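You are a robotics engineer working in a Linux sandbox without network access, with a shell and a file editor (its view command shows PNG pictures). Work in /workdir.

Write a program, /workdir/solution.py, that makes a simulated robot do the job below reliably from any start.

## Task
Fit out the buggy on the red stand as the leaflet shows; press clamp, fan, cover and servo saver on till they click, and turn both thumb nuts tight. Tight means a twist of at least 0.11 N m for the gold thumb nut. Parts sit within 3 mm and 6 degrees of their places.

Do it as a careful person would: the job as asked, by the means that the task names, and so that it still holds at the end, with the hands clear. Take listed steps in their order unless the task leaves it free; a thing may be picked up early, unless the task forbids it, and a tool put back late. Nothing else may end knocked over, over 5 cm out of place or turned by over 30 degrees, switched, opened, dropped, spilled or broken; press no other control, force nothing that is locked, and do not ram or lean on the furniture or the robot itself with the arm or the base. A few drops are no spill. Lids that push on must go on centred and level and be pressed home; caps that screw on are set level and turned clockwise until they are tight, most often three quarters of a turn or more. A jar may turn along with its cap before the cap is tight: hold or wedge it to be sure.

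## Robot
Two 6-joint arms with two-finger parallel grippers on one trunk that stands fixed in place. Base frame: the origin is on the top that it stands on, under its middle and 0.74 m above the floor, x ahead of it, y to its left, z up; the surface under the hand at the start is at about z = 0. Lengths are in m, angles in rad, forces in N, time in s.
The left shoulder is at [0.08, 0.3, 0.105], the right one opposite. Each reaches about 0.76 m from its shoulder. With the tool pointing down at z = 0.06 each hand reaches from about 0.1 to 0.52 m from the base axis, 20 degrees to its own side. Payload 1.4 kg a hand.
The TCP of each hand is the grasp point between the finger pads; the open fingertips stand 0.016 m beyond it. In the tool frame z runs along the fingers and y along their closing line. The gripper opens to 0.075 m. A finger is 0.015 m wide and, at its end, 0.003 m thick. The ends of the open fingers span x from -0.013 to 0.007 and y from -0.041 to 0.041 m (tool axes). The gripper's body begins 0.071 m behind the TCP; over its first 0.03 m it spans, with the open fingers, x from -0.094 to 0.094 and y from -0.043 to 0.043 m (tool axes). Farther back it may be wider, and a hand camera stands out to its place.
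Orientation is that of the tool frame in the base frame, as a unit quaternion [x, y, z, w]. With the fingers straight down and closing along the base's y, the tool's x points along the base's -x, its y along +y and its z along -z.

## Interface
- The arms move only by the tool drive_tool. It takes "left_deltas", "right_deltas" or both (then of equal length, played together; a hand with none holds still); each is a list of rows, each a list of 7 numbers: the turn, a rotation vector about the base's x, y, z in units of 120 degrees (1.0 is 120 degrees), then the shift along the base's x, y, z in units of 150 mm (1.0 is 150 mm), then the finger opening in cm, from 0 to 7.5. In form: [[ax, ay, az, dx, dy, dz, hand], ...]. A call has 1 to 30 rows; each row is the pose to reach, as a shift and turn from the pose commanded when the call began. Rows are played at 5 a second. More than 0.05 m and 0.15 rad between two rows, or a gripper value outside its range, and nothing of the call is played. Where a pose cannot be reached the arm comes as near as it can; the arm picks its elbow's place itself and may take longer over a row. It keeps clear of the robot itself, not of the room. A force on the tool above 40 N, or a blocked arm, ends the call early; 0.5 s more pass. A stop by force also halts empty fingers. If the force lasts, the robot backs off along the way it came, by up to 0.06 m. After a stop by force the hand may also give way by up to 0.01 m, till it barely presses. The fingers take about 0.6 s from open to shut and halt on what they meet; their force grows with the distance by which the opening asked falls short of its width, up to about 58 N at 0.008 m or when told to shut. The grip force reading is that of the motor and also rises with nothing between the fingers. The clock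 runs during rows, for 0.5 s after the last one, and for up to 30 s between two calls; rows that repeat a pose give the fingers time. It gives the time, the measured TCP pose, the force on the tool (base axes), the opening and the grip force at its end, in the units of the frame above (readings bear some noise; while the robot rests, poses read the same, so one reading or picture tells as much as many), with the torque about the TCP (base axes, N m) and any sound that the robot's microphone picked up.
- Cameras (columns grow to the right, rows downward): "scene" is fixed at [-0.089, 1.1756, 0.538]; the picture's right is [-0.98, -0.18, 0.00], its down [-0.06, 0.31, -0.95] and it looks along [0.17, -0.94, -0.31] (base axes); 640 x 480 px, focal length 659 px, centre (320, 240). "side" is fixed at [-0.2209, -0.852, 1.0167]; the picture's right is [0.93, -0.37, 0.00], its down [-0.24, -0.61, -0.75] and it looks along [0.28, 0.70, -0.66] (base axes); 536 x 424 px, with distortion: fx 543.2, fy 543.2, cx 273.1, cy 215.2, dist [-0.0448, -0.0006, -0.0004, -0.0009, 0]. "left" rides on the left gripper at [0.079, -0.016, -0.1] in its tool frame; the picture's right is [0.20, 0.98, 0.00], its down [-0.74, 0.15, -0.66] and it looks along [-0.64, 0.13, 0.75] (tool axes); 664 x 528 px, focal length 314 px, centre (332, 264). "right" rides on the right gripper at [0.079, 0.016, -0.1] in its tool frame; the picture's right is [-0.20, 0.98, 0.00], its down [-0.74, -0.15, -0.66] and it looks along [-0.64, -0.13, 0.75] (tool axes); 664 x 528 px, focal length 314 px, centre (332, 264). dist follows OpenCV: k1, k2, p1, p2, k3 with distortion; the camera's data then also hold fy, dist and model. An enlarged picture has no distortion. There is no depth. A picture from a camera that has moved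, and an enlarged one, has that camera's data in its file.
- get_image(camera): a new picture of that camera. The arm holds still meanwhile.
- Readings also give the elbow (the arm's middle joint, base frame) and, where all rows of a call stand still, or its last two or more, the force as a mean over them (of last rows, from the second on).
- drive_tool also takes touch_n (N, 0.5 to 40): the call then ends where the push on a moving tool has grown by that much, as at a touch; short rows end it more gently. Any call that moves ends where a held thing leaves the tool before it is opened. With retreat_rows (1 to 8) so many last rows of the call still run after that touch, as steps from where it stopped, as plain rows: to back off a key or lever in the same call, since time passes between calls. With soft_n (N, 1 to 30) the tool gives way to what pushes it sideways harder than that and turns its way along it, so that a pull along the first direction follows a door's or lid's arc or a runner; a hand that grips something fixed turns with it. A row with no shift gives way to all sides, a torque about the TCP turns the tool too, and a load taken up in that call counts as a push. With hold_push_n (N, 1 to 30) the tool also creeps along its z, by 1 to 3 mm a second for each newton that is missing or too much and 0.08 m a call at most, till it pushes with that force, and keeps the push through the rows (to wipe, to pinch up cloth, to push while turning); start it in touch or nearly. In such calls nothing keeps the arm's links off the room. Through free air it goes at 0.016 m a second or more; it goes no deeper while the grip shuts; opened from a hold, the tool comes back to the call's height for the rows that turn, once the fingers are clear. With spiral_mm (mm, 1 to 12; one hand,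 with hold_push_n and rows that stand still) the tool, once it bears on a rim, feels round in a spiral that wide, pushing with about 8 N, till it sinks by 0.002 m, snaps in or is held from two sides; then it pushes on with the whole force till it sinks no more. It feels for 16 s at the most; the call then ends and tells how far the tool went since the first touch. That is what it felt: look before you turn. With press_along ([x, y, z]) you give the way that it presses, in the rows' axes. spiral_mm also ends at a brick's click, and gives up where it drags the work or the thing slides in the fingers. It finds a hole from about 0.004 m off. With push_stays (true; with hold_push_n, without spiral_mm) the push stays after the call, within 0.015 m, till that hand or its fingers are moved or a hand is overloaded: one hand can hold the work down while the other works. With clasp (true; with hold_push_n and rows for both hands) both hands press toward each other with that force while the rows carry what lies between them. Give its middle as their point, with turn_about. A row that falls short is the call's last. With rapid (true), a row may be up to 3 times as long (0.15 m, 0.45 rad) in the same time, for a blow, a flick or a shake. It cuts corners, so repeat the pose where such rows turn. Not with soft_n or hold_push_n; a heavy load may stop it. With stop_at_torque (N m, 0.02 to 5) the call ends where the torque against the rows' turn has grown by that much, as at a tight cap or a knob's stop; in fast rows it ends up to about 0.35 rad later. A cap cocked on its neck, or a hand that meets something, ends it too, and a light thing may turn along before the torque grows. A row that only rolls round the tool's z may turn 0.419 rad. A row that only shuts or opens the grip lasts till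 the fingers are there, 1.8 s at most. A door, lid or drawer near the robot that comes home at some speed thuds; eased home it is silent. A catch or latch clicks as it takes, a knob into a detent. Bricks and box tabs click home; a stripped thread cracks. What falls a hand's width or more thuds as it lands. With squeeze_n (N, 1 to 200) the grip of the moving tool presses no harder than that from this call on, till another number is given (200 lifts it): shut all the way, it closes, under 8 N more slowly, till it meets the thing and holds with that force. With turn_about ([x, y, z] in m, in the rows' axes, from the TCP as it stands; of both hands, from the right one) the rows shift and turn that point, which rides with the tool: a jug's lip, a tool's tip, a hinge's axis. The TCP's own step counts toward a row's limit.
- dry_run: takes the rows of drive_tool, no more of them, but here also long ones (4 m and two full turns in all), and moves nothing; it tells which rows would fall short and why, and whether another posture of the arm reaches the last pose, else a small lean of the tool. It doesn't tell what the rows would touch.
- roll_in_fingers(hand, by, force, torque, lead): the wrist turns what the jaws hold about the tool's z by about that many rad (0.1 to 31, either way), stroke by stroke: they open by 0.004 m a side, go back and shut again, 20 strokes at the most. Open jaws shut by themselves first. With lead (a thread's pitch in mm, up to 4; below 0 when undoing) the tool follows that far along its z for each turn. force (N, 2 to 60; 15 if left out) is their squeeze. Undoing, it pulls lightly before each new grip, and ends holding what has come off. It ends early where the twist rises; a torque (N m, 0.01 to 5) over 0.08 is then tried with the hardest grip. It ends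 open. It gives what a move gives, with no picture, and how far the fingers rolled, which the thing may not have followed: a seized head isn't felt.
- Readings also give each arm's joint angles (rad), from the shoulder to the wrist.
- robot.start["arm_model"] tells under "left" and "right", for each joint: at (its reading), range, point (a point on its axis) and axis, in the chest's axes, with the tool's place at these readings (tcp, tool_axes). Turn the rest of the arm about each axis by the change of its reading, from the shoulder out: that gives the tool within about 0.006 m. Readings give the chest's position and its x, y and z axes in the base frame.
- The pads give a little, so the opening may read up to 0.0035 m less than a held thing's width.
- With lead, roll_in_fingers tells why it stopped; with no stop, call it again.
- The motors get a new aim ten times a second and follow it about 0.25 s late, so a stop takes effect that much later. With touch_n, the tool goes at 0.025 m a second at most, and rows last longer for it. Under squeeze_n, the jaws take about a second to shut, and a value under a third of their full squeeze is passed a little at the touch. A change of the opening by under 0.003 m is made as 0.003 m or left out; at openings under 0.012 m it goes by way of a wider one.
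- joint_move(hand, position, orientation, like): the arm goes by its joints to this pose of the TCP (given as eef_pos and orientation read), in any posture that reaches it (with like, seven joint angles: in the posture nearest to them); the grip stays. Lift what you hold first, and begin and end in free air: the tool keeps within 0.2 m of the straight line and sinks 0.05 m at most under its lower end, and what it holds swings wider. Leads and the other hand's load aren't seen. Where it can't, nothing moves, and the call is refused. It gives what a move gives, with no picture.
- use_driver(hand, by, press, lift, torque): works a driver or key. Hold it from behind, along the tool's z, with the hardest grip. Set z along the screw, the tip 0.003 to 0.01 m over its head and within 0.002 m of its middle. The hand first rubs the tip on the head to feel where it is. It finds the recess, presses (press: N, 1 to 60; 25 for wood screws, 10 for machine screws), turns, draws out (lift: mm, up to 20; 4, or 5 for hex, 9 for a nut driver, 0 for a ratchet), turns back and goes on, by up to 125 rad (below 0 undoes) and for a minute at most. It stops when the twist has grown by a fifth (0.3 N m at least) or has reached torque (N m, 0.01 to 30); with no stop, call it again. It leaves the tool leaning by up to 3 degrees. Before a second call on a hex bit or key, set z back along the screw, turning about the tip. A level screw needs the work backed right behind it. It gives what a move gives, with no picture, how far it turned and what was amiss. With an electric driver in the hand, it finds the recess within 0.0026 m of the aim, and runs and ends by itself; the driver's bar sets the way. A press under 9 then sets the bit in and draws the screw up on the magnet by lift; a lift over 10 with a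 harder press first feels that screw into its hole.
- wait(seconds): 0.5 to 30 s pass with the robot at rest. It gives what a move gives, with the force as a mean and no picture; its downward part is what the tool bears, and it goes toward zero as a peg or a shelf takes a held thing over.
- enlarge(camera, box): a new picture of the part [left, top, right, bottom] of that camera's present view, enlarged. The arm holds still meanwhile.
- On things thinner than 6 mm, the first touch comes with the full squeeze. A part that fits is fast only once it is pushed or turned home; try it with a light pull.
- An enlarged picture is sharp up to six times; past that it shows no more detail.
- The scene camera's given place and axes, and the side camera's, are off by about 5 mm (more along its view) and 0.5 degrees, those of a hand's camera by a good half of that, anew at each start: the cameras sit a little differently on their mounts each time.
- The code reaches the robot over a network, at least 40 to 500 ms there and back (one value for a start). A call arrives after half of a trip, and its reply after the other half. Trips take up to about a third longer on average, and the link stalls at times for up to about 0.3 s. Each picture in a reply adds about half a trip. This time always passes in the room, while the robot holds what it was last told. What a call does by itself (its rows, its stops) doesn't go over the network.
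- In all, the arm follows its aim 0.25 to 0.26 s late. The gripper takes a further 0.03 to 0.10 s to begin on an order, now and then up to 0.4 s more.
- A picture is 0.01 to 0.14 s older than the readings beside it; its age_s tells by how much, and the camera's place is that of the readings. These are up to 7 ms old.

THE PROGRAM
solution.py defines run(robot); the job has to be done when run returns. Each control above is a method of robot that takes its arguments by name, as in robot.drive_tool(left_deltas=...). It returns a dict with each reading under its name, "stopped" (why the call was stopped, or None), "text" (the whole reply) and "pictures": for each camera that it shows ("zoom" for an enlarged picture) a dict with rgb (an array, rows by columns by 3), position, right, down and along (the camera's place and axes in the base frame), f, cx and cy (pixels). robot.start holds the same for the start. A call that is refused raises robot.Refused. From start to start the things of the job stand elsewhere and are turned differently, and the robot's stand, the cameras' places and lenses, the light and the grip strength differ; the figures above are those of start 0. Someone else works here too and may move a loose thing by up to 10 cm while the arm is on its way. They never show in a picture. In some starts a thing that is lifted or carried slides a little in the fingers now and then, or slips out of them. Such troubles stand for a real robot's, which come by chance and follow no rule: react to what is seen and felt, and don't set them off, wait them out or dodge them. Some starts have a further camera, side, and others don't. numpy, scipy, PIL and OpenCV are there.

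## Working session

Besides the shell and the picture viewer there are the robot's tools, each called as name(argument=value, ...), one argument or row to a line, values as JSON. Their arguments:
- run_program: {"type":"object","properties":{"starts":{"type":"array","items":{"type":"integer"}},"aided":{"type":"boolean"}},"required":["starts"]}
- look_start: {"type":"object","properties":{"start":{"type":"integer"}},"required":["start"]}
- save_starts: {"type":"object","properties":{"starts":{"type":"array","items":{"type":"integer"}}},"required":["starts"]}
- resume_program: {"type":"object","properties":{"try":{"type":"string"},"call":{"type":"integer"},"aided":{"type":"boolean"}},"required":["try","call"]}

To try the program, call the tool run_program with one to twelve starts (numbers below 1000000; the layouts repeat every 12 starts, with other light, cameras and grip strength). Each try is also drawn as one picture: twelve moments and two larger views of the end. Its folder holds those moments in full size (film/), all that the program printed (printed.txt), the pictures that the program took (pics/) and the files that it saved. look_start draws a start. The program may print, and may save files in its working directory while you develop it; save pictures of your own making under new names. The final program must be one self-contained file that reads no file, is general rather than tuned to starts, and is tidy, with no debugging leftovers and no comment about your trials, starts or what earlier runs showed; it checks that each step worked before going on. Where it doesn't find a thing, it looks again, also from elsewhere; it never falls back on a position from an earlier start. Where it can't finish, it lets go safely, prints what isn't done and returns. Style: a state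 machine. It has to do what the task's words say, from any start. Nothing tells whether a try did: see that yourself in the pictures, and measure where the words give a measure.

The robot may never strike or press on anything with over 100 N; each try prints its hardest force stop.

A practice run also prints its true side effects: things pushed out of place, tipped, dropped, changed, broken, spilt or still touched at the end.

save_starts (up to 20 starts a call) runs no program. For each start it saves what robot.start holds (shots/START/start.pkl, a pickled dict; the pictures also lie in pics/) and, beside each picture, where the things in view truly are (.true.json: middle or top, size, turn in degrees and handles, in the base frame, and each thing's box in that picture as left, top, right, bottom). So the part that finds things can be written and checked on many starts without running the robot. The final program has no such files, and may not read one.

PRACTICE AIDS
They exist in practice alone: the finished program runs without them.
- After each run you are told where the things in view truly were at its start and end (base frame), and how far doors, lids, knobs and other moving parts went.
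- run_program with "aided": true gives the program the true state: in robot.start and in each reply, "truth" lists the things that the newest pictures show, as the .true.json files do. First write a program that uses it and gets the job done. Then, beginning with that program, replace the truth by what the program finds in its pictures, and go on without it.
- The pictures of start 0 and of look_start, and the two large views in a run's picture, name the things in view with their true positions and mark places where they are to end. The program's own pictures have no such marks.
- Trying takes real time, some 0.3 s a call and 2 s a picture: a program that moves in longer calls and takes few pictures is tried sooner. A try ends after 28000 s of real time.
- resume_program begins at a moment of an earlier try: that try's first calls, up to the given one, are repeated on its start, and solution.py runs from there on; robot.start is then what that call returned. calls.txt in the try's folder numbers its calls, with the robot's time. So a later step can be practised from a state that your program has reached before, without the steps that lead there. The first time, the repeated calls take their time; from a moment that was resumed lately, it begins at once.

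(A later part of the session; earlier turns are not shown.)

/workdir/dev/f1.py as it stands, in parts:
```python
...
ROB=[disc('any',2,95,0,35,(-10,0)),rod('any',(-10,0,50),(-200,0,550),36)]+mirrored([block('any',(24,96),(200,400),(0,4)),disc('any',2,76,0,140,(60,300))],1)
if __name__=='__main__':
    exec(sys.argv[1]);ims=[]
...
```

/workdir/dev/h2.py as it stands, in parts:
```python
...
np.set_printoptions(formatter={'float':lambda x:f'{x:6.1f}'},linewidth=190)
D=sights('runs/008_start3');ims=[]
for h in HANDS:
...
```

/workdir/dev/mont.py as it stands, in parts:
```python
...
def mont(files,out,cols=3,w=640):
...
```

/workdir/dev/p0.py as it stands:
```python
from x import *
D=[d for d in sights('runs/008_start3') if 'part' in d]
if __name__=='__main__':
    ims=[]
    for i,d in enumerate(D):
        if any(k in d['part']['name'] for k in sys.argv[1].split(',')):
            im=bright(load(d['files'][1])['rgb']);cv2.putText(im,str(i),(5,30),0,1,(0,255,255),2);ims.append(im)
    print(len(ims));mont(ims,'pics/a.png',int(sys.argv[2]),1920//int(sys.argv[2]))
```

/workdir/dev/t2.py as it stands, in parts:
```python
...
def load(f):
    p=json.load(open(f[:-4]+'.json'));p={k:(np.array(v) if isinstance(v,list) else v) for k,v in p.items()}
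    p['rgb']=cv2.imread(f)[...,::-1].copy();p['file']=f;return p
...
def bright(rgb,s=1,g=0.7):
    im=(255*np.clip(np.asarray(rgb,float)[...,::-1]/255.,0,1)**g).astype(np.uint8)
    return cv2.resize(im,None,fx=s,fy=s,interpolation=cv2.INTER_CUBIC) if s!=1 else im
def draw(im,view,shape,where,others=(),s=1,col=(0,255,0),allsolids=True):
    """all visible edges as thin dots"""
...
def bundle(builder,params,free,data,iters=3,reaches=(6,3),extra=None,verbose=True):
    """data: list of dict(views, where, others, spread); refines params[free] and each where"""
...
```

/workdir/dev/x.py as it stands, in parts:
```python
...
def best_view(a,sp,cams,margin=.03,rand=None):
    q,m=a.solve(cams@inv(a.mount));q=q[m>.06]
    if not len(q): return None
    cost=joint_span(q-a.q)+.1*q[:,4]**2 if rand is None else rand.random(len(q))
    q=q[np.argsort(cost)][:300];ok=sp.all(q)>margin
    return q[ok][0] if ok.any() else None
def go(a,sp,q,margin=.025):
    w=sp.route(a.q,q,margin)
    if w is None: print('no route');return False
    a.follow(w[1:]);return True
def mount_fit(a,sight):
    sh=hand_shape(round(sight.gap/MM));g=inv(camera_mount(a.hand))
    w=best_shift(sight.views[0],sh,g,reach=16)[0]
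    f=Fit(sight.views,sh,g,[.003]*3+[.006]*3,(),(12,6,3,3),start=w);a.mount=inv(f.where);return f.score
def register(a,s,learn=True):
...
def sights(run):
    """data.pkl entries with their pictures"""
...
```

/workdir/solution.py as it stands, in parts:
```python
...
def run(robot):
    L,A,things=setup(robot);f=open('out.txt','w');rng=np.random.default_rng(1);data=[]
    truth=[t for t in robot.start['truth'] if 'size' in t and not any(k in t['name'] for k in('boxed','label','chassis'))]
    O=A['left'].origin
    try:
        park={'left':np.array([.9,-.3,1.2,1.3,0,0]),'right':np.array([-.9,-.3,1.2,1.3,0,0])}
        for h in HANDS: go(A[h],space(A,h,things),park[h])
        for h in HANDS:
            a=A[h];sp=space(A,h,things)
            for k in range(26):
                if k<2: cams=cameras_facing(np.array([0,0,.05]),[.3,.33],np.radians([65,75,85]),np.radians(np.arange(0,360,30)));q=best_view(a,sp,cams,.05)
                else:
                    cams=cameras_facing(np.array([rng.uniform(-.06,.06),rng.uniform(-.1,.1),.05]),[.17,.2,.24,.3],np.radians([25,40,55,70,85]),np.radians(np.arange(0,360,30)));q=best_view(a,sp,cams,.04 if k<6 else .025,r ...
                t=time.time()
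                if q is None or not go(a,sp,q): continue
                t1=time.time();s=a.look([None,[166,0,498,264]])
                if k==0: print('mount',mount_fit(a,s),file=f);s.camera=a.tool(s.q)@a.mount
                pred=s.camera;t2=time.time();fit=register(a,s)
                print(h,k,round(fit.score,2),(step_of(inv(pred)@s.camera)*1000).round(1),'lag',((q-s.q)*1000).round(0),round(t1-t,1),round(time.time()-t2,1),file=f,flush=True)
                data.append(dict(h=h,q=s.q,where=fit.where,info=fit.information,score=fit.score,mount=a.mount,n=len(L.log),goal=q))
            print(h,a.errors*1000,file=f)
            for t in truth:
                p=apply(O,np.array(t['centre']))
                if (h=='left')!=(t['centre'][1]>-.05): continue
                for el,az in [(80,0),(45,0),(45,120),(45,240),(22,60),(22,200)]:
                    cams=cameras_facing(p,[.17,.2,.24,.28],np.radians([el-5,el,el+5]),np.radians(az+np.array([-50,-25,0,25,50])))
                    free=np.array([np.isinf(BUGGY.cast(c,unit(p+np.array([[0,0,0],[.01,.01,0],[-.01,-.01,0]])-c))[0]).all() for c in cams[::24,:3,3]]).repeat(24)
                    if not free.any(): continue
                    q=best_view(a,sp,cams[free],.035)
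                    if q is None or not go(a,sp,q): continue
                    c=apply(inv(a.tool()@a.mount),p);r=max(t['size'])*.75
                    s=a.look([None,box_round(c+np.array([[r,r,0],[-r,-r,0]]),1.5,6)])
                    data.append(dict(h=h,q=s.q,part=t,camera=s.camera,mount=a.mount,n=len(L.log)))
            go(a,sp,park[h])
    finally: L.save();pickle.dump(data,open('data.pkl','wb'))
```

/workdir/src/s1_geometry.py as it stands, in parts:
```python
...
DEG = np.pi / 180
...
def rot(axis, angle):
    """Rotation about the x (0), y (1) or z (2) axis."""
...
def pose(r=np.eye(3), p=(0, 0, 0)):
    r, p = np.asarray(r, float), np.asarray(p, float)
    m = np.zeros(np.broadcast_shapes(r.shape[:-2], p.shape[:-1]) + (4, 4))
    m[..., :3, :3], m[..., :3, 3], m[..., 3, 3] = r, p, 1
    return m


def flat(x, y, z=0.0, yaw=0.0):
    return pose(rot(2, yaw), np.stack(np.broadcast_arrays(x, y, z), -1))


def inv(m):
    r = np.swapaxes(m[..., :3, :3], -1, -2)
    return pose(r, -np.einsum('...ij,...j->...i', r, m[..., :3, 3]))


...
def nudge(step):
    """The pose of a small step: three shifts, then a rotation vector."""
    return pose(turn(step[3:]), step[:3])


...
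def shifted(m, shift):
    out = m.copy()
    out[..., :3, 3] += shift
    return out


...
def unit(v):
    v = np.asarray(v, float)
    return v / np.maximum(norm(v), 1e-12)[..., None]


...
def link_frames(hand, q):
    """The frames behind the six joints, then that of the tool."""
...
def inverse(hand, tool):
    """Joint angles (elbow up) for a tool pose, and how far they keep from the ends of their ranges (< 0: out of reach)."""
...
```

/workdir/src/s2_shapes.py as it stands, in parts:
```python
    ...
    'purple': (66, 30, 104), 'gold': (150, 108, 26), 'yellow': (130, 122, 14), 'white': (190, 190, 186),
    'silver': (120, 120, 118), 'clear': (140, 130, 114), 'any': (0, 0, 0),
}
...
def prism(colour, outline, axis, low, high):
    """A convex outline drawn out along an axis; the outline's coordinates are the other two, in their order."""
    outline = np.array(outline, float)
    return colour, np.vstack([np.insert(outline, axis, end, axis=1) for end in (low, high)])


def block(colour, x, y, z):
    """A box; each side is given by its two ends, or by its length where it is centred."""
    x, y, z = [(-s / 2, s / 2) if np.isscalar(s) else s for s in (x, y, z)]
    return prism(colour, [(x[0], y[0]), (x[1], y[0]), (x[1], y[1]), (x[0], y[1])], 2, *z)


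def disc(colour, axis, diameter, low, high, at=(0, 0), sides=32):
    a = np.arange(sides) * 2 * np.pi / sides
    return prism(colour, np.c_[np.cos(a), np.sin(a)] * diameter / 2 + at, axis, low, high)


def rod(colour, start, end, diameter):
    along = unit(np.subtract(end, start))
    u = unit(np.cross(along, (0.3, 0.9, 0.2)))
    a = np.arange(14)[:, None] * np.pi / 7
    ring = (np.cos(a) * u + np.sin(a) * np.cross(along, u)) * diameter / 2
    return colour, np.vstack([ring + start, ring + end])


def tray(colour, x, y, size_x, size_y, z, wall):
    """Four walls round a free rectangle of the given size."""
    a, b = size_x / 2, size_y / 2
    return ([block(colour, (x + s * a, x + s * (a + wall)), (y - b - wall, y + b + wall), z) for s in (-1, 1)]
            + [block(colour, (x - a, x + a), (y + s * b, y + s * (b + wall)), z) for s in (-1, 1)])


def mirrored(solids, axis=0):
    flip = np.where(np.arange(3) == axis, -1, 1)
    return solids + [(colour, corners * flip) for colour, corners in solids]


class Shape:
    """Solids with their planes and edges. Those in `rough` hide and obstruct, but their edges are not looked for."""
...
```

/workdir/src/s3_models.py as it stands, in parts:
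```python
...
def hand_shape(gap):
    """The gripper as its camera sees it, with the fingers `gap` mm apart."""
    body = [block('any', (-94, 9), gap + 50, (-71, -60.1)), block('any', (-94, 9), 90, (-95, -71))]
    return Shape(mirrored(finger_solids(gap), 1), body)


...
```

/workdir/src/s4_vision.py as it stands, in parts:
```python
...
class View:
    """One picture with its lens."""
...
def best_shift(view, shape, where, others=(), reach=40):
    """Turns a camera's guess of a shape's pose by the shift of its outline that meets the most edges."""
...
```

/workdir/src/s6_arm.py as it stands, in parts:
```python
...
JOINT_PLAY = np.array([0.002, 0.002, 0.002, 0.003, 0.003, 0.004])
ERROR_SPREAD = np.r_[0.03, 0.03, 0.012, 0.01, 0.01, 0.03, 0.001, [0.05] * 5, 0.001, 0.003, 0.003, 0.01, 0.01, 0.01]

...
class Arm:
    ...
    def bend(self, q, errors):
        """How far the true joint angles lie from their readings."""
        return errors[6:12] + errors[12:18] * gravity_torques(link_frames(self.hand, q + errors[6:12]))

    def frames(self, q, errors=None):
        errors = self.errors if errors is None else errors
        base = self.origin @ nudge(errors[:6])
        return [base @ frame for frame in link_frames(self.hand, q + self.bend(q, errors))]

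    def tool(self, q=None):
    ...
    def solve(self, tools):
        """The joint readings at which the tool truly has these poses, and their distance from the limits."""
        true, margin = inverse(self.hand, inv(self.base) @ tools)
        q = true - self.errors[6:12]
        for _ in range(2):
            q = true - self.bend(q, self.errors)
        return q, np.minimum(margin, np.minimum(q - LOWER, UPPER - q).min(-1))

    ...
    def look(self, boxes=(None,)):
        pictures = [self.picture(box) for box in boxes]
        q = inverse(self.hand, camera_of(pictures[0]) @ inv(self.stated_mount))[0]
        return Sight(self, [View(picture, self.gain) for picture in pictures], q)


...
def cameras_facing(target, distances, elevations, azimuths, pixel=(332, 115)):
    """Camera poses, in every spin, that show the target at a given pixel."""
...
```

View /workdir/pics/a.png

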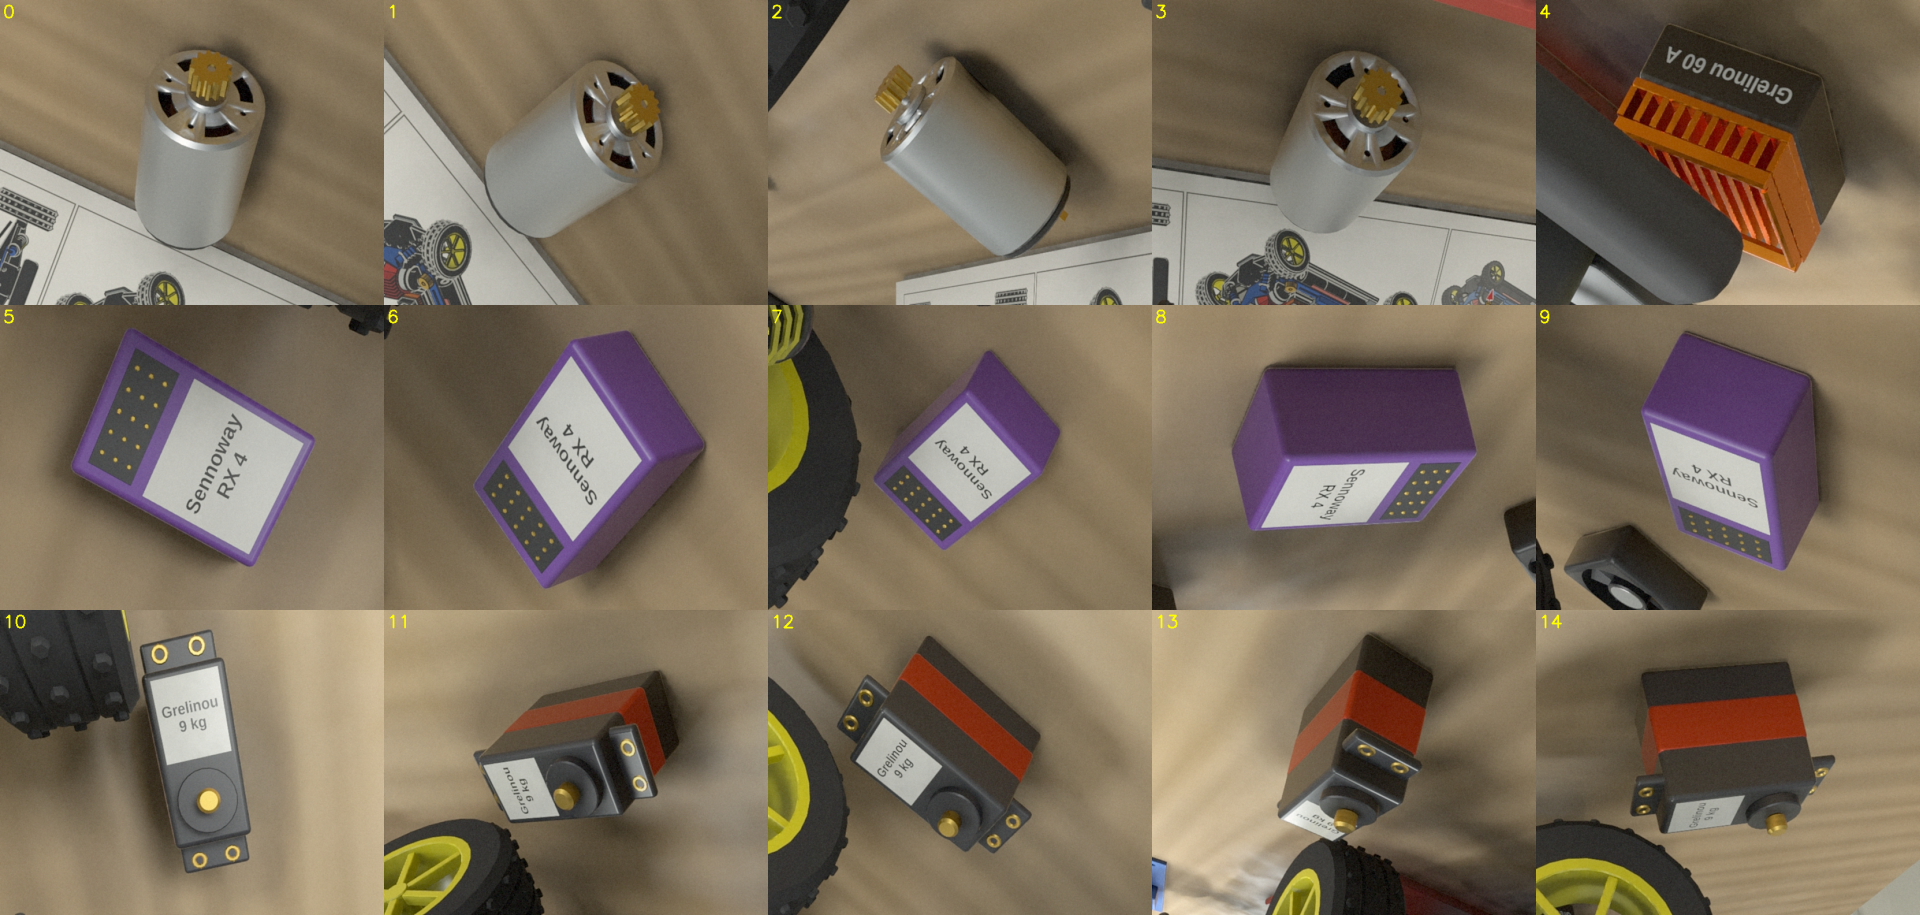

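```bash
cd /workdir; python dev/p0.py "fan,clear,saver,gold,pack,strap,clamp" 6
```

```text
30
```

View /workdir/pics/a.png

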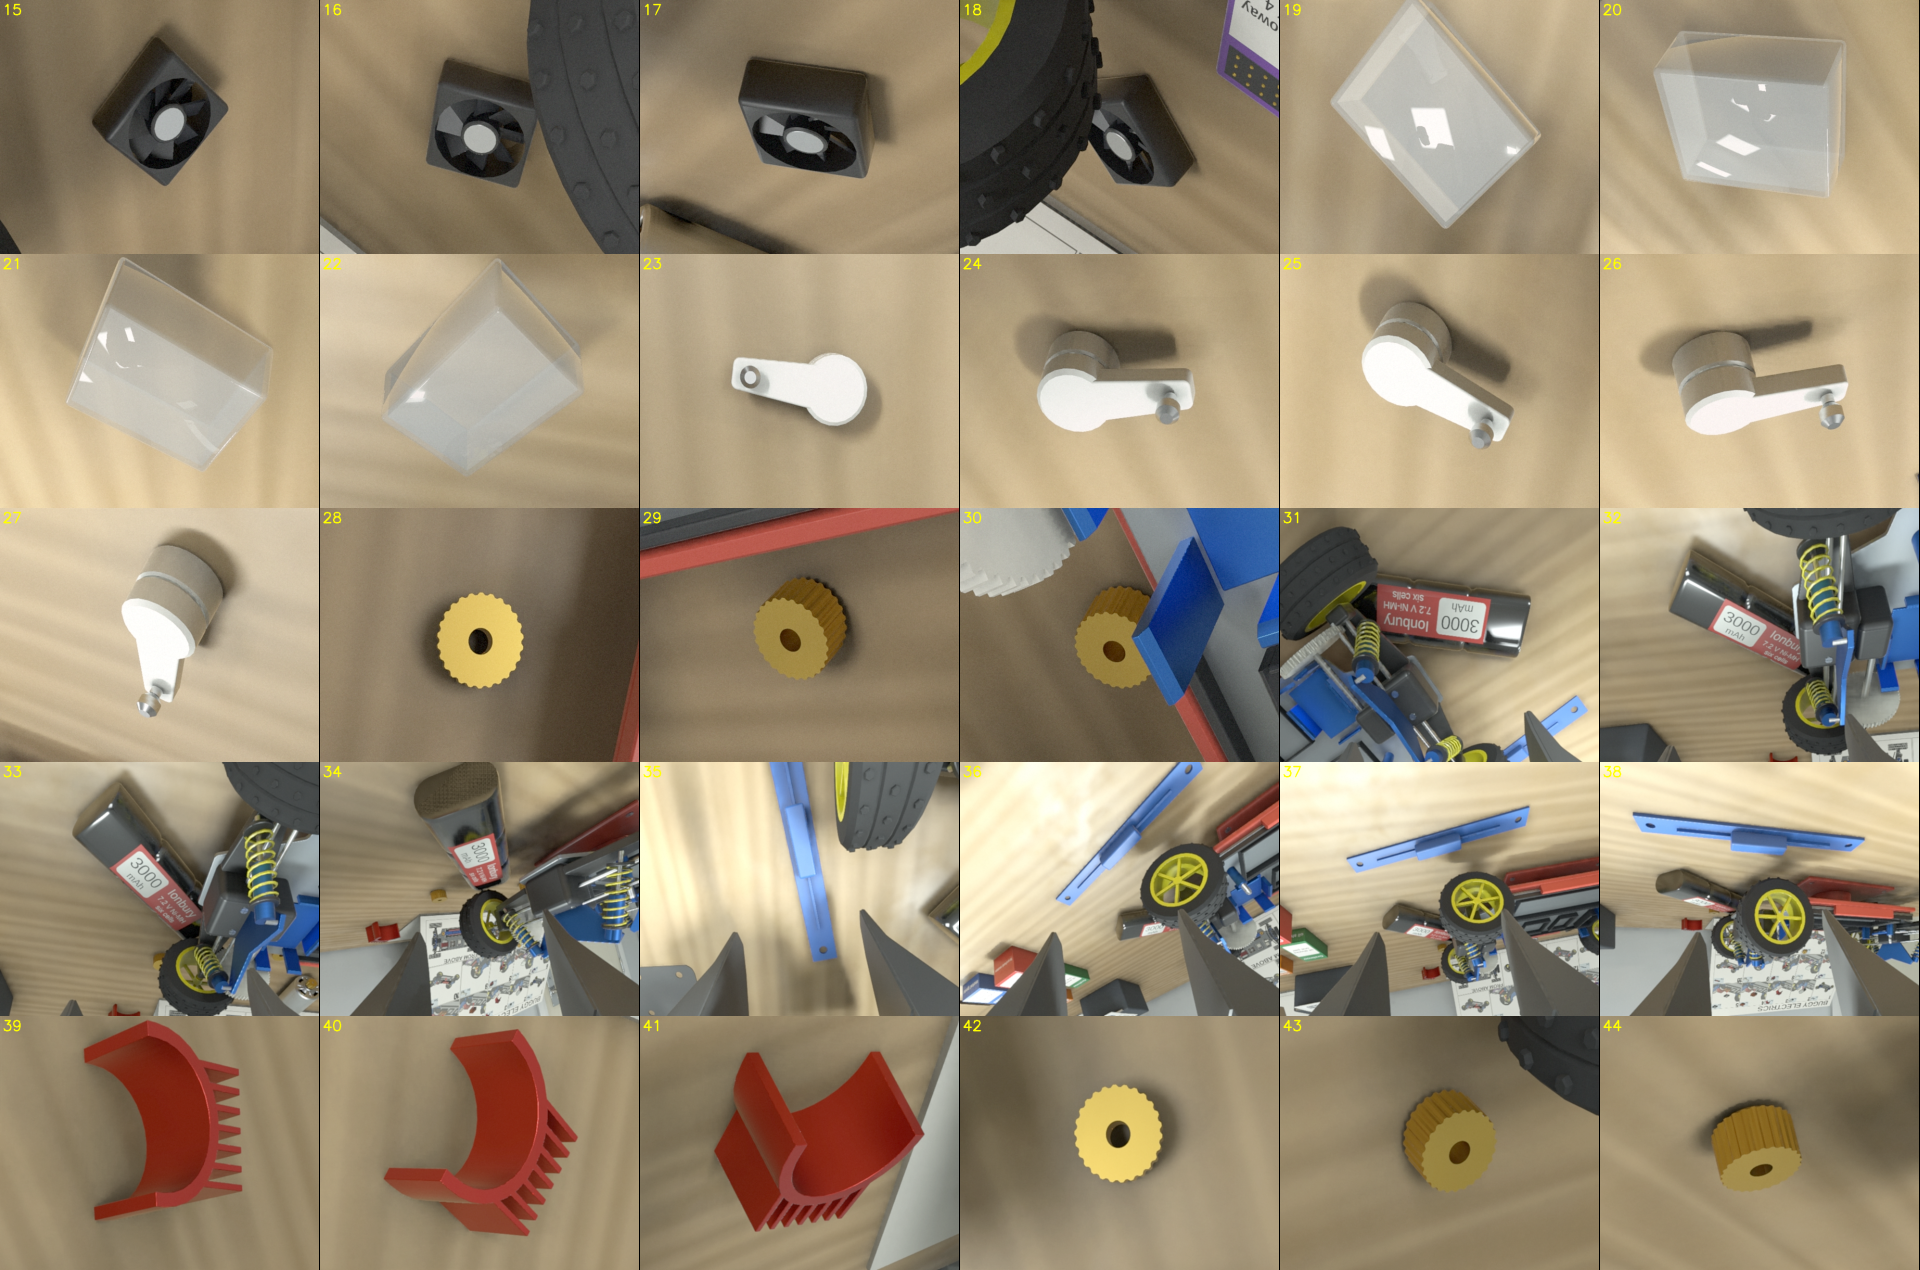

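```bash
cd /workdir; python - <<'EOF'
s=open('src/s6_arm.py').read()
s=s.replace("ERROR_SPREAD = np.r_[0.03, 0.03, 0.012, 0.01, 0.01, 0.03, 0.001, [0.05] * 5, 0.001, 0.003, 0.003, 0.01, 0.01, 0.01]",
"""ERROR_SPREAD = np.r_[0.025, 0.025, 0.01, 0.006, 0.008, 0.02,        # the arm's foot: shift and turn
                     0.001, 0.012, 0.012, 0.06, 0.06, 0.06,         # the joints' zeros
                     0.001, 0.002, 0.003, 0.008, 0.008, 0.005,      # the joints' give, rad per N m
                     0.0015, 0.0015, 0.0015, 0.005, 0.005, 0.001]   # the hand on the wrist: shift and turn""")
s=s.replace("""        return [base @ frame for frame in link_frames(self.hand, q + self.bend(q, errors))]
""","""        frames = [base @ frame for frame in link_frames(self.hand, q + self.bend(q, errors))]
        return frames[:-1] + [frames[-1] @ nudge(errors[18:])]
""")
s=s.replace("inverse(self.hand, inv(self.base) @ tools)","inverse(self.hand, inv(self.base) @ tools @ inv(nudge(self.errors[18:])))")
open('src/s6_arm.py','w').write(s)
s=open('dev/x.py').read()
s=s.replace('''    w=best_shift(sight.views[0],sh,g,reach=16)[0]
    f=Fit(sight.views,sh,g,[.003]*3+[.006]*3,(),(12,6,3,3),start=w);a.mount=inv(f.where);return f.score''','''    c=sorted([best_shift(sight.views[0],sh,shifted(g,Z*d*MM),reach=20) for d in(-9,-6,-3,0,3,6,9)],key=lambda x:-x[1])[:3]
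    f=max([Fit(sight.views,sh,g,[.004]*3+[.006]*3,(),(12,6,3,3),start=w) for w,_ in c],key=lambda f:f.score);a.mount=inv(f.where);return f.score''')
open('dev/x.py','w').write(s)
s=open('solution.py').read()
s=s.replace("range(26)","range(14)").replace("if (h=='left')!=(t['centre'][1]>-.05): continue","if not any(k in t['name'] for k in('silver','orange','pack','strap','clamp')) or (h=='right' and t['centre'][1]>.15): continue")
s=s.replace("[(80,0),(45,0),(45,120),(45,240),(22,60),(22,200)]","[(85,0),(45,0),(45,120),(45,240),(20,60),(20,180),(20,300)]")
s=s.replace("            go(a,sp,park[h])\n    finally","""            for az in range(0,360,45):
                q=best_view(a,sp,cameras_facing(np.array([0,0,.015]),[.22,.26,.3,.34],np.radians([10,14,18]),np.radians(az+np.array([-15,0,15]))),.025)
                if q is None or not go(a,sp,q): continue
                s=a.look([None,[166,0,498,264]]);data.append(dict(h=h,q=s.q,foot=az,camera=s.camera,mount=a.mount,n=len(L.log)))
            go(a,sp,park[h])
    finally""")
s=s.replace("    O=A['left'].origin\n","    O=A['left'].origin\n    things+=[(Shape([],[block('any',*[1000*v for v in t['size'][:2]],(0,1000*t['foot_top_z'][1]))]),O@flat(*t['centre'][:2],0,t['yaw']*DEG)) for t in truth]\n")
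open('solution.py','w').write(s)
EOF
```

```text
(no output)
```

run_program(
  starts=[7],
  aided=true,
)

```text
start 7: the program ran to its end; ended at 347 s after 228 calls; force stops 0; side effects: none; picture: runs/009_start7/film.png
truly, at the start (base frame, m): silver buggy motor middle [0.359, 0.091, 0.018], turned 157.0 degrees; orange speed controller middle [0.081, 0.531, 0.012], turned 8.0 degrees; purple receiver middle [0.217, 0.322, 0.008], turned 81.0 degrees; red banded servo middle [0.454, 0.617, 0.021], turned -88.0 degrees; long stick pack middle [0.204, 0.087, 0.012], turned 1.0 degrees; blue battery strap middle [0.365, 0.015, 0.007], turned -6.0 degrees; red finned motor clamp middle [0.509, 0.189, 0.013], turned 132.0 degrees; black cooling fan middle [0.453, 0.311, 0.006], turned 99.0 degrees; clear receiver cover middle [0.554, 0.563, 0.01], turned 123.0 degrees; white servo saver middle [0.384, 0.179, 0.006], turned -169.0 degrees; gold thumb nut middle [0.287, 0.453, 0.006], turned -101.0 degrees; gold thumb nut middle [0.45, 0.227, 0.006], turned 0.0 degrees; buggy chassis middle [0.32, 0.304, 0.076], turned -90.0 degrees; brown spares carton left top flap middle [0.414, -0.285, 0.008], turned to 0.0 degrees (shut 90.0, open 0.0); brown spares carton front top flap middle [0.418, -0.315, 0.002], turned to 0.0 degrees (shut 90.0, open 0.0); brown spares carton left wall middle [0.332, -0.285, 0.008], turned to 2.0 degrees (shut 90.0, open 0.0)
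truly, at the end (base frame, m): silver buggy motor middle [0.359, 0.091, 0.018], turned 157.0 degrees; orange speed controller middle [0.081, 0.531, 0.012], turned 8.0 degrees; purple receiver middle [0.217, 0.322, 0.008], turned 81.0 degrees; red banded servo middle [0.454, 0.617, 0.021], turned -88.0 degrees; long stick pack middle [0.204, 0.087, 0.012], turned 1.0 degrees; blue battery strap middle [0.365, 0.015, 0.007], turned -6.0 degrees; red finned motor clamp middle [0.509, 0.189, 0.013], turned 132.0 degrees; black cooling fan middle [0.453, 0.311, 0.006], turned 99.0 degrees; clear receiver cover middle [0.554, 0.563, 0.01], turned 123.0 degrees; white servo saver middle [0.384, 0.179, 0.006], turned -169.0 degrees; gold thumb nut middle [0.287, 0.453, 0.006], turned -101.0 degrees; gold thumb nut middle [0.45, 0.227, 0.006], turned 0.0 degrees; front left buggy wheel middle [0.233, 0.425, 0.062], turned to -0.0 degrees (shut 0.0, open 360.0); brown spares carton back bottom flap middle [0.246, -0.455, 0.011], turned to 0.0 degrees (shut 90.0, open 0.0); front right buggy wheel middle [0.407, 0.425, 0.062], turned to -0.0 degrees (shut 0.0, open 360.0); brown spares carton back wall middle [0.332, -0.455, 0.011], turned to 178.0 degrees (shut 90.0, open 0.0)
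truly, parts that move: brown spares carton left top flap turns from 90 (shut) to 0 (open) degrees: 0 at the start, 0 to 0 on the way, 0 at the end; brown spares carton front top flap turns from 90 (shut) to 0 (open) degrees: 0 at the start, 0 to 0 on the way, 0 at the end; brown spares carton left wall turns from 90 (shut) to 0 (open) degrees: 2 at the start, 2 to 2 on the way, 2 at the end; front left buggy wheel turns from 0 (shut) to 360 (open) degrees: -0 at the start, -0 to -0 on the way, -0 at the end; brown spares carton back bottom flap turns from 90 (shut) to 0 (open) degrees: 0 at the start, 0 to 0 on the way, 0 at the end; brown spares carton back wall turns from 90 (shut) to 0 (open) degrees: 178 at the start, 178 to 178 on the way, 178 at the end; front right buggy wheel turns from 0 (shut) to 360 (open) degrees: -0 at the start, -0 to -0 on the way, -0 at the end; rear left buggy wheel turns from 0 (shut) to 360 (open) degrees: -0 at the start, -0 to -0 on the way, -0 at the end
```

```bash
cd /workdir; cut -c1-70 runs/009_start7/out.txt | grep -v "^[lr][a-z]* [2-7] "; cat > dev/p0.py <<'EOF'
from x import *
D=[d for r in('runs/008_start3','runs/009_start7') for d in sights(r) if ('part' in d or 'foot' in d) and not d.update(run=r)]
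if __name__=='__main__':
    ims=[]
    for i,d in enumerate(D):
        if i>=int(sys.argv[3]) and any(k in d.get('part',{'name':'foot'})['name'] for k in sys.argv[1].split(',')):
            im=bright(load(d['files'][1])['rgb']);cv2.putText(im,str(i),(5,30),0,1,(0,255,255),2);ims.append(im)
    print(len(ims));mont(ims,'pics/a.png',int(sys.argv[2]),1920//int(sys.argv[2]))
EOF
python dev/p0.py "silver,orange,pack,strap,foot" 7 45
```

```text
mount 0.6717882885372584
left 0 0.83 [  0.8   5.2  -0.8  12.6  -5.5 -37.3] lag [ 6. 10. -4. 14.
left 1 0.9 [-0.1  0.4  0.6  0.   0.6 -1. ] lag [ 13. -11.   2.   3.   
left 8 0.82 [0.2 0.7 0.1 4.3 0.6 4.6] lag [ 5. -3. -8. 10.  2.  2.] 1.
left 9 0.75 [ 2.3 -0.1  1.3 -3.  -5.7 -6.6] lag [-13.  10.   1.  18. -
left 10 0.78 [-0.2  0.9 -0.   6.5  7.2  2.4] lag [-1. -8. -1.  4.  1. 
left 11 0.84 [-0.1 -0.1 -0.   0.2  0.1  4.1] lag [  0. -15.   4.   6. 
left 12 0.91 [ 0.   0.7 -0.2  2.4  1.3 -1.4] lag [ 6. -1.  5. -2.  3. 
left 13 0.82 [-0.9 -0.8 -0.4 -0.6  1.6  2.6] lag [ 7. 18. -4. -1.  7. 
left [ -2.3994   1.9686  -1.2345  -0.8746 -13.9406   1.9784   0.0036  
  -1.3623   0.2589  -1.2033  -1.3417   6.99    -0.012 ]
mount 0.8344681068014691
right 0 0.85 [ -0.5  -3.2  11.9 -47.   -1.4 -25.2] lag [ -4.   7. -22.
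right 1 0.87 [-0.2  0.3  1.5  0.4 -1.1 -0.7] lag [-0. -2. -4.  9. -1. 
right 8 0.75 [ 2.1 -0.7 -1.  -1.4  7.6 -0.9] lag [-1. -2. -5. 11. -0. 
right 9 0.81 [-0.3 -0.8 -0.4  0.7 -2.  -0.9] lag [-0. -3.  5.  1. -4. 
right 10 0.77 [-0.  -2.7 -1.6  0.9  3.9 -3.4] lag [ 2. -1. -1.  0.  1.
right 11 0.85 [ 0.2  1.4 -0.4 -0.6  3.   2.4] lag [  1.   4. -28.   2.
right 12 0.64 [-0.4 -1.9  0.7 -0.5  2.3  2.6] lag [ 1.  0.  3. -6. -0.
right 13 0.73 [ 1.1  1.4 -0.9  1.9  2.   2.6] lag [-2. -6. -2. 15. -1.
right [  6.9193   1.6781  -3.3201  -5.9066 -12.1055   2.9787   0.0045 
  -1.3197   0.3441   0.2978  -0.3289   5.092   -0.0119]
42
```

View /workdir/pics/a.png

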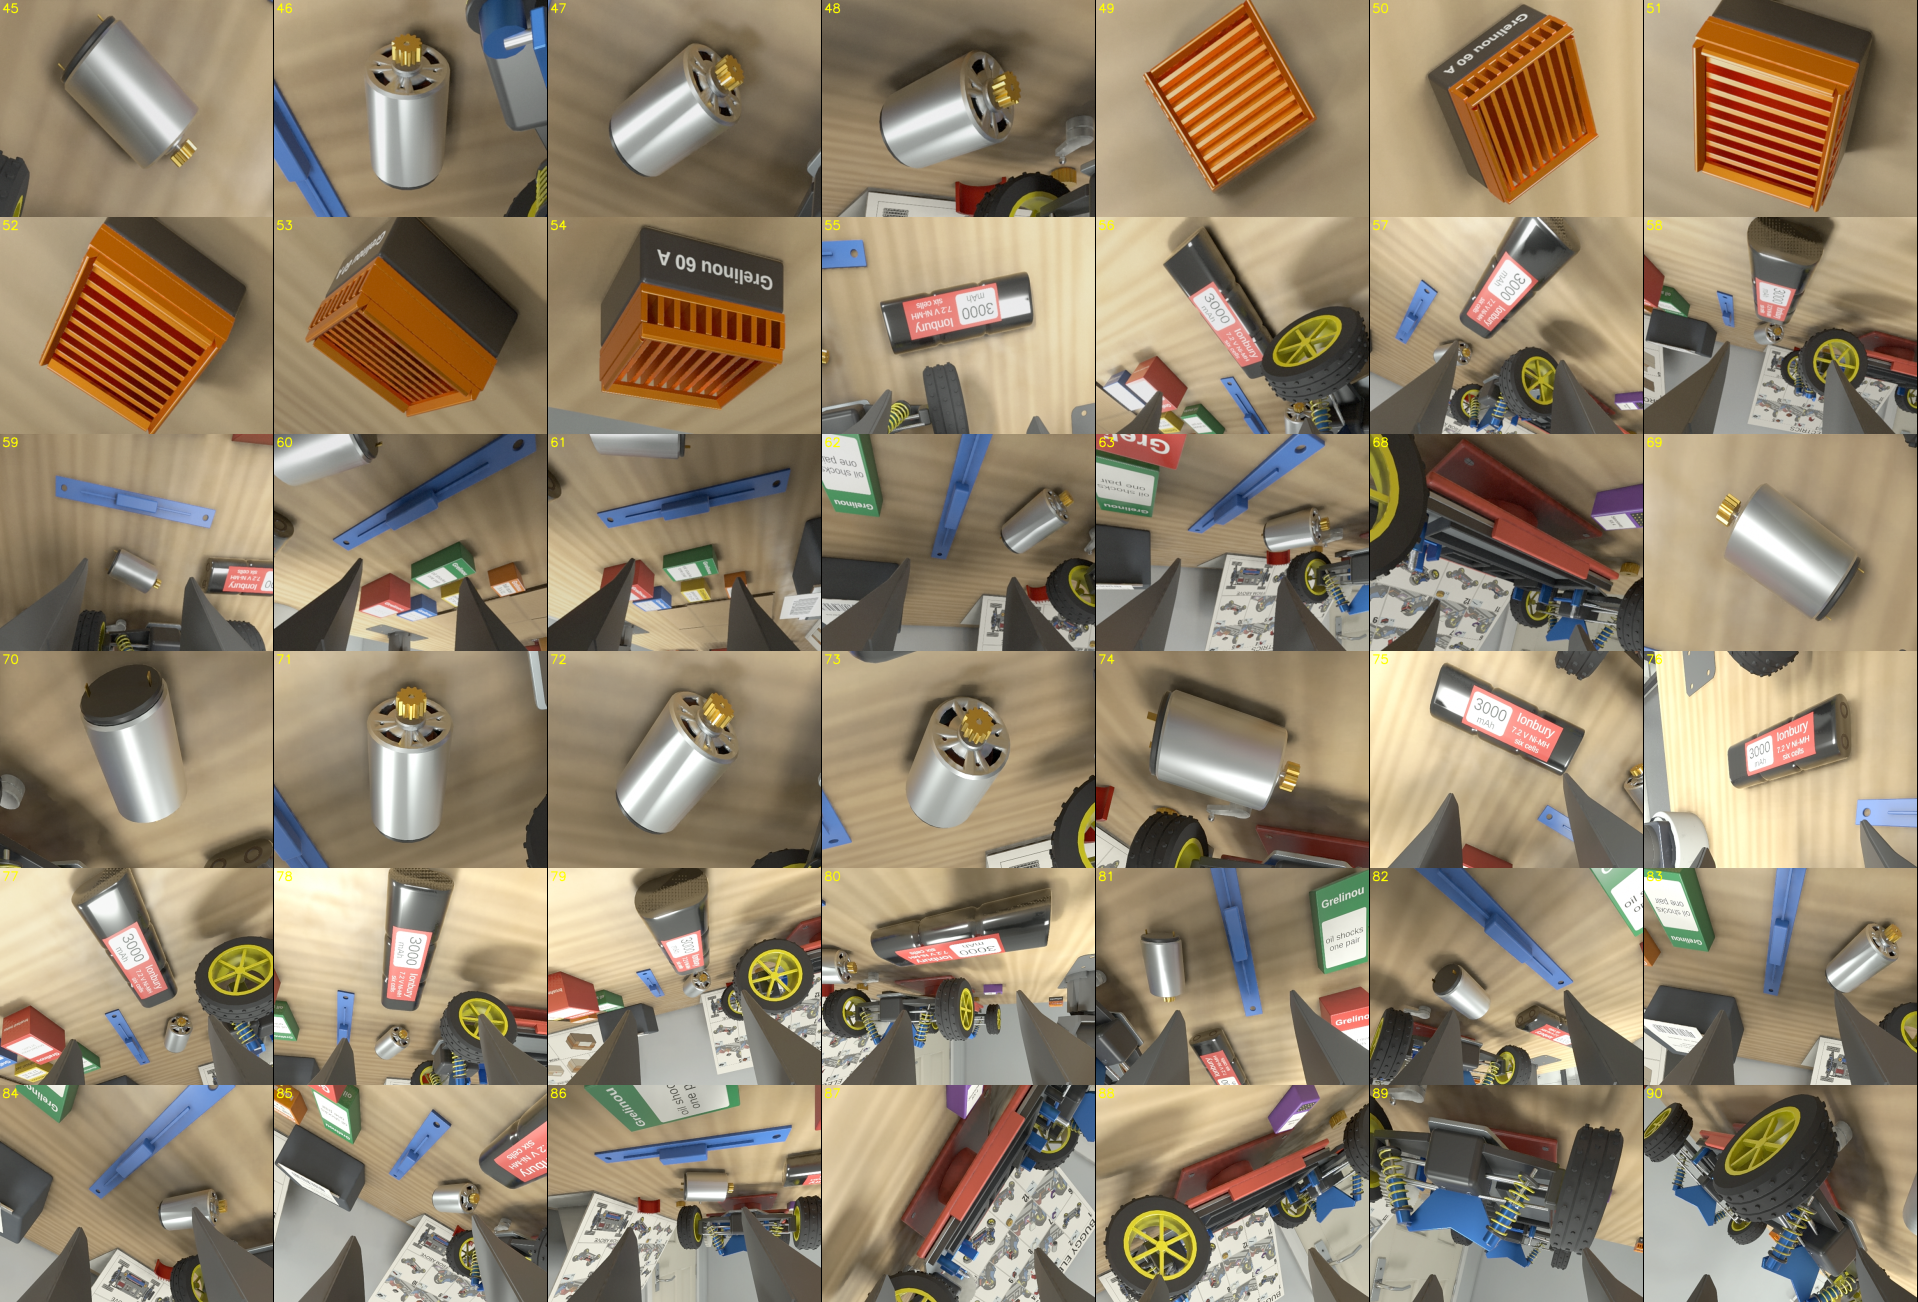

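```bash
cd /workdir; python - <<'EOF'
s=open('src/s2_shapes.py').read()
s=s.replace('''def disc(colour''','''def rounded(colour, x, y, z, radius):
    """A box with rounded edges."""
    corners = block(colour, x, y, z)[1]
    outward = np.sign(corners - corners.mean(0))
    ways = unit(list(itertools.product((0, 1), repeat=3))[1:])
    return colour, np.vstack([corners + outward * radius * (way - 1) for way in ways])


def disc(colour''')
s=s.replace("'silver': (120, 120, 118), 'clear': (140, 130, 114), 'any': (0, 0, 0),","'silver': (120, 120, 118), 'clear': (140, 135, 125), 'band': (120, 30, 12), 'label': (170, 60, 55), 'any': (0, 0, 0),")
open('src/s2_shapes.py','w').write(s)
EOF
cat > dev/p1.py <<'EOF'
from p0 import *
def o(p): return type('o',(),p)
def motor(p,c=False):
    g=o(p);at=(0,18)
    return mk([disc('silver',0,36,g.a,25,at),disc('black',0,g.cd,g.c,g.a,at),disc('silver',0,g.bd,25,g.b,at,16),disc('gold',0,g.pd,g.p0,g.p1,at,16)],c,[disc('any',0,3,g.b,g.p0,at,8)])
def esc(p,c=False):
    g=o(p)
    return mk([rounded('black',34,34,(0,g.zb),1),block('orange',g.w,g.w,(g.zb,g.zf))]+tray('orange',0,0,g.i,g.i,(g.zf,g.zt),g.t),c)
def receiver(p,c=False):
    g=o(p)
    return mk([rounded('purple',36,24,(0,g.h),g.r),block('white',(g.l0,g.l1),g.lw,(g.h-.5,g.h+.1)),block('black',(g.c0,g.c1),g.cw,(g.h-.5,g.h+.1))],c)
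def servo(p,c=False):
    g=o(p)
    return mk([rounded('black',40,20,(0,g.h),1),block('band',40.1,20.1,(g.b0,g.b1)),block('black',g.el,g.ew,(g.e0,g.e1)),block('white',(g.l0,g.l1),g.lw,(g.h-.5,g.h+.1)),disc('black',2,g.dd,g.h,g.dz,(g.sx,0),20),disc('gold',2,g.sd,g.dz,g.sz,(g.sx,0),16)],c)
def fan(p,c=False):
    g=o(p)
    return mk([rounded('black',28,g.w,(0,g.h),g.r),disc('white',2,g.d,g.h-.5,g.h+.05,sides=20)],c)
def cover(p,c=False):
    g=o(p);return mk([rounded('clear',g.l,g.w,(0,19),g.r)],c)
def saver(p,c=False):
    g=o(p)
    return mk([disc('white',2,g.d,0,g.h,sides=24),prism('white',[(-g.w0/2,0),(g.w0/2,0),(g.w1/2,g.l),(-g.w1/2,g.l)],2,g.z0,g.h)],c,[disc('any',2,5,g.h,g.h+6,(0,g.l-3.5),10)])
def nut(p,c=False):
    g=o(p);return mk([disc('gold',2,g.d,0,g.h,sides=24)],c,[disc('any',2,6,g.h-.5,g.h+.05,sides=12)])
def pack(p,c=False):
    g=o(p);a=np.linspace(-1,1,9)*np.pi/2;r=g.h/2
    out=[(s*(g.w/2-r+r*np.cos(t)),r+r*np.sin(t)) for t in a for s in(1,-1)]
    return mk([prism('black',out,1,-g.l/2,g.l/2),block('label',g.lw,(g.l0,g.l1),(g.h-.5,g.h+.1)),block('white',g.ww,(g.w0,g.w1),(g.h-.5,g.h+.15))],c)
def strap(p,c=False):
    g=o(p)
    return mk([block('blue',g.w,g.l,(0,g.t)),block('blue',g.hw,g.hl,(g.t,g.h))],c,[block('blue',g.rw,g.rl,(g.t,g.t+g.rh))]+[disc('any',2,8,0,g.t+.05,(0,y),12) for y in(80,-80)])
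def clamp(p,c=False):
    g=o(p);a=np.linspace(0,np.pi/2,6);L=g.L/2
    arc=lambda r,t:(r*np.cos(t),g.zc+r*np.sin(t))
    s=[prism('red',[arc(r,t) for r in(g.ri,g.ro) for t in(t0,t1)],0,-L,L) for t0,t1 in zip(a,a[1:])]
    s+=[prism('red',[arc(g.ri,0),arc(g.ro,0),(g.yo,0),(g.yi,0)],0,-L,L)]
    s+=[block('red',g.L,(k*g.fp-g.ft/2,k*g.fp+g.ft/2),(g.zc+np.sqrt(g.ri**2-(k*g.fp)**2)+1,g.h)) for k in(1,2,3)]
    return mk(mirrored(s,1)+[block('red',g.L,g.ft,(g.zc+g.ri+1,g.h))],c)
M=dict(silver=(motor,dict(a=-22,cd=34,c=-25,bd=11,b=29,pd=11.5,p0=32,p1=39)),orange=(esc,dict(zb=12,w=34,zf=20,zt=23,i=29.4,t=1.8)),
 purple=(receiver,dict(h=16,r=1.2,l0=-16,l1=5,lw=21,c0=8,c1=16,cw=20)),banded=(servo,dict(h=36,b0=11,b1=23,el=54,ew=18,e0=25,e1=27.5,l0=1,l1=18.5,lw=16.5,dd=14,dz=38,sx=-10,sd=5.8,sz=42)),
 fan=(fan,dict(w=28,h=11,r=1.5,d=9)),clear=(cover,dict(l=46,w=34,r=.6)),saver=(saver,dict(d=15,h=12,w0=10,w1=7,l=24,z0=9)),gold=(nut,dict(d=19.6,h=12)),
 pack=(pack,dict(h=24,w=47,l=135,lw=28,l0=-42,l1=42,ww=24,w0=6,w1=39)),strap=(strap,dict(w=20,l=178,t=3,hw=12,hl=44,h=14,rw=3,rl=128,rh=2)),
 clamp=(clamp,dict(L=26,zc=8,ri=18.5,ro=21.7,yo=22,yi=19,fp=4.3,ft=1.6,h=34)))
def guess(k,d):
    t=d['part'];O=inv(BB(int(d['run'].split('start')[-1])));c=t['centre']
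    if k=='silver': return O@flat(c[0],c[1],0,t['yaw']*DEG)@flat(-.007,0)
    W=O@flat(c[0],c[1],0,(t['yaw']+90)*DEG)
    if k=='saver': return W@flat(0,-.0085)
    if k=='clamp': return W@pose(rot(1,np.pi/2),(0,0,.013))@flat(0,0,-.017)
    return W
if __name__=='__main__':
    store=pickle.load(open('dev/c7.pkl','rb')) if os.path.exists('dev/c7.pkl') else {}
    ims=[];mode=sys.argv[2]
    for k in sys.argv[1].split(','):
        b,P=M[k];P={**P,**store.get(k,{})} if mode!='new' else dict(P);exec(sys.argv[3] if len(sys.argv)>3 else '')
        data=[];sh=b(P)
        for i,d in enumerate(D):
            if k not in d.get('part',{'name':''})['name']: continue
            V=[View(load(d['files'][1]))];g=inv(d['camera'])@guess(k,d);oth=[(BUGGY,inv(d['camera'])),(hand_shape(75),inv(d['mount']))]
            w=best_shift(V[0],sh,g,oth,reach=V[0].f*.03)[0];sp=[.002]*3+[.01,.01,.02]
            f=Fit(V,sh,g,sp,oth,(V[0].f*.012,10,5),start=w);data.append(dict(views=V,guess=g,where=f.where,others=oth,spread=sp,i=i,score=f.score))
        print(k,[(d['i'],round(d['score'],2)) for d in data])
        if mode!='show':
            use=[d for d in data if d['score']>.3]
            bundle(b,P,list(P),use,iters=3,reaches=(16,9),verbose=False) if mode=='new' else None
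            bundle(b,P,list(P),use,iters=4,reaches=(7,4),verbose=False);print([round(d['fit'].score,2) for d in use]);store[k]=P;sh=b(P)
        for d in sorted(data,key=lambda d:-d['score'])[:3]:
            im=draw(bright(d['views'][0].rgb),d['views'][0],sh,d['where']);cv2.putText(im,str(d['i']),(5,30),0,1,(0,255,255),2);ims.append(im)
    pickle.dump(store,open('dev/c7.pkl','wb'));mont(ims,'pics/a.png',3,640)
EOF
time python dev/p1.py silver,orange,purple,banded new
```

```text
silver [(0, np.float64(0.57)), (1, np.float64(0.48)), (2, np.float64(0.53)), (3, np.float64(0.45)), (45, np.float64(0.56)), (46, np.float64(0.56)), (47, np.float64(0.63)), (48, np.float64(0.6)), (69, np.float64(0.38)), (70, np.float64(0.47)), (71, np.float64(0.52)), (72, np.float64(0.56)), (73, np.float64(0.64)), (74, np.float64(0.64))]
a=-22.76, cd=33.45, c=-25.66, bd=10.96, b=28.57, pd=11.67, p0=31.35, p1=37.25
a=-23.58, cd=33.57, c=-26.48, bd=11.43, b=28.59, pd=11.82, p0=31.33, p1=36.87
[np.float64(0.59), np.float64(0.61), np.float64(0.54), np.float64(0.39), np.float64(0.52), np.float64(0.64), np.float64(0.67), np.float64(0.69), np.float64(0.54), np.float64(0.6), np.float64(0.58), np.float64(0.66), np.float64(0.63), np.float64(0.66)]
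orange [(4, np.float64(0.81)), (49, np.float64(0.67)), (50, np.float64(0.83)), (51, np.float64(0.72)), (52, np.float64(0.8)), (53, np.float64(0.75)), (54, np.float64(0.82))]
zb=11.55, w=33.55, zf=19.32, zt=22.44, i=28.47, t=1.96
zb=11.44, w=33.27, zf=19.18, zt=22.47, i=28.52, t=1.78
[np.float64(0.7), np.float64(0.66), np.float64(0.61), np.float64(0.64), np.float64(0.74), np.float64(0.61), np.float64(0.68)]
purple [(5, np.float64(0.61)), (6, np.float64(0.71)), (7, np.float64(0.69)), (8, np.float64(0.78)), (9, np.float64(0.7))]
h=15.92, r=0.81, l0=-16.16, l1=5.19, lw=20.34, c0=7.63, c1=15.52, cw=18.98
h=15.97, r=0.91, l0=-16.14, l1=5.11, lw=20.25, c0=7.59, c1=15.47, cw=18.94
[np.float64(0.98), np.float64(0.9), np.float64(0.92), np.float64(0.94), np.float64(0.88)]
banded [(10, np.float64(0.71)), (11, np.float64(0.58)), (12, np.float64(0.59)), (13, np.float64(0.58)), (14, np.float64(0.46))]
h=33.13, b0=9.12, b1=20.50, el=54.80, ew=17.96, e0=23.15(±0.09), e1=25.12(±0.08), l0=0.08, l1=18.44, lw=16.46, dd=14.98(±0.21), dz=36.28(±0.13), sx=-9.95, sd=5.61, sz=39.82
h=33.91, b0=9.37, b1=21.04, el=55.20(±0.09), ew=18.13, e0=23.75(±0.11), e1=26.26(±0.14), l0=-0.20, l1=18.33, lw=16.59, dd=14.81(±0.10), dz=36.94, sx=-10.31, sd=5.76, sz=40.85
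[np.float64(0.97), np.float64(0.72), np.float64(0.82), np.float64(0.71), np.float64(0.72)]
real	0m24.671s
user	0m38.691s
sys	0m0.635s
```

```bash
cd /workdir; sed -i "s/\[(d\['i'\],round(d\['score'\],2)) for d in data\]/np.array([d['score'] for d in data]).round(2)/; s/print(\[round(d\['fit'\].score,2) for d in use\])/print(np.array([d['fit'].score for d in use]).round(2))/" dev/p1.py; python dev/p1.py silver,orange,banded more "P.update(dict(h=35,dz=38,sz=42,e0=24.6,e1=27,b0=9.7,b1=21.7) if k=='banded' else {})"
```

```text
silver [0.63 0.64 0.61 0.43 0.56 0.68 0.71 0.73 0.56 0.62 0.61 0.7  0.68 0.7 ]
a=-23.61, cd=33.59, c=-26.51, bd=11.59, b=28.62, pd=11.90, p0=31.31, p1=36.67
[0.57 0.61 0.56 0.4  0.52 0.66 0.69 0.72 0.55 0.61 0.59 0.66 0.64 0.67]
orange [0.71 0.67 0.65 0.68 0.76 0.65 0.71]
zb=11.28, w=33.00, zf=19.01, zt=22.30, i=28.38, t=1.72
[0.71 0.61 0.58 0.63 0.74 0.61 0.64]
banded [0.98 0.78 0.79 0.79 0.67]
h=34.07, b0=9.44, b1=21.23, el=54.79, ew=18.04, e0=23.98(±0.12), e1=27.09(±0.11), l0=-0.13, l1=18.37, lw=16.56, dd=14.87(±0.10), dz=37.07, sx=-10.23, sd=5.80, sz=41.11
[0.98 0.74 0.86 0.72 0.7 ]
```

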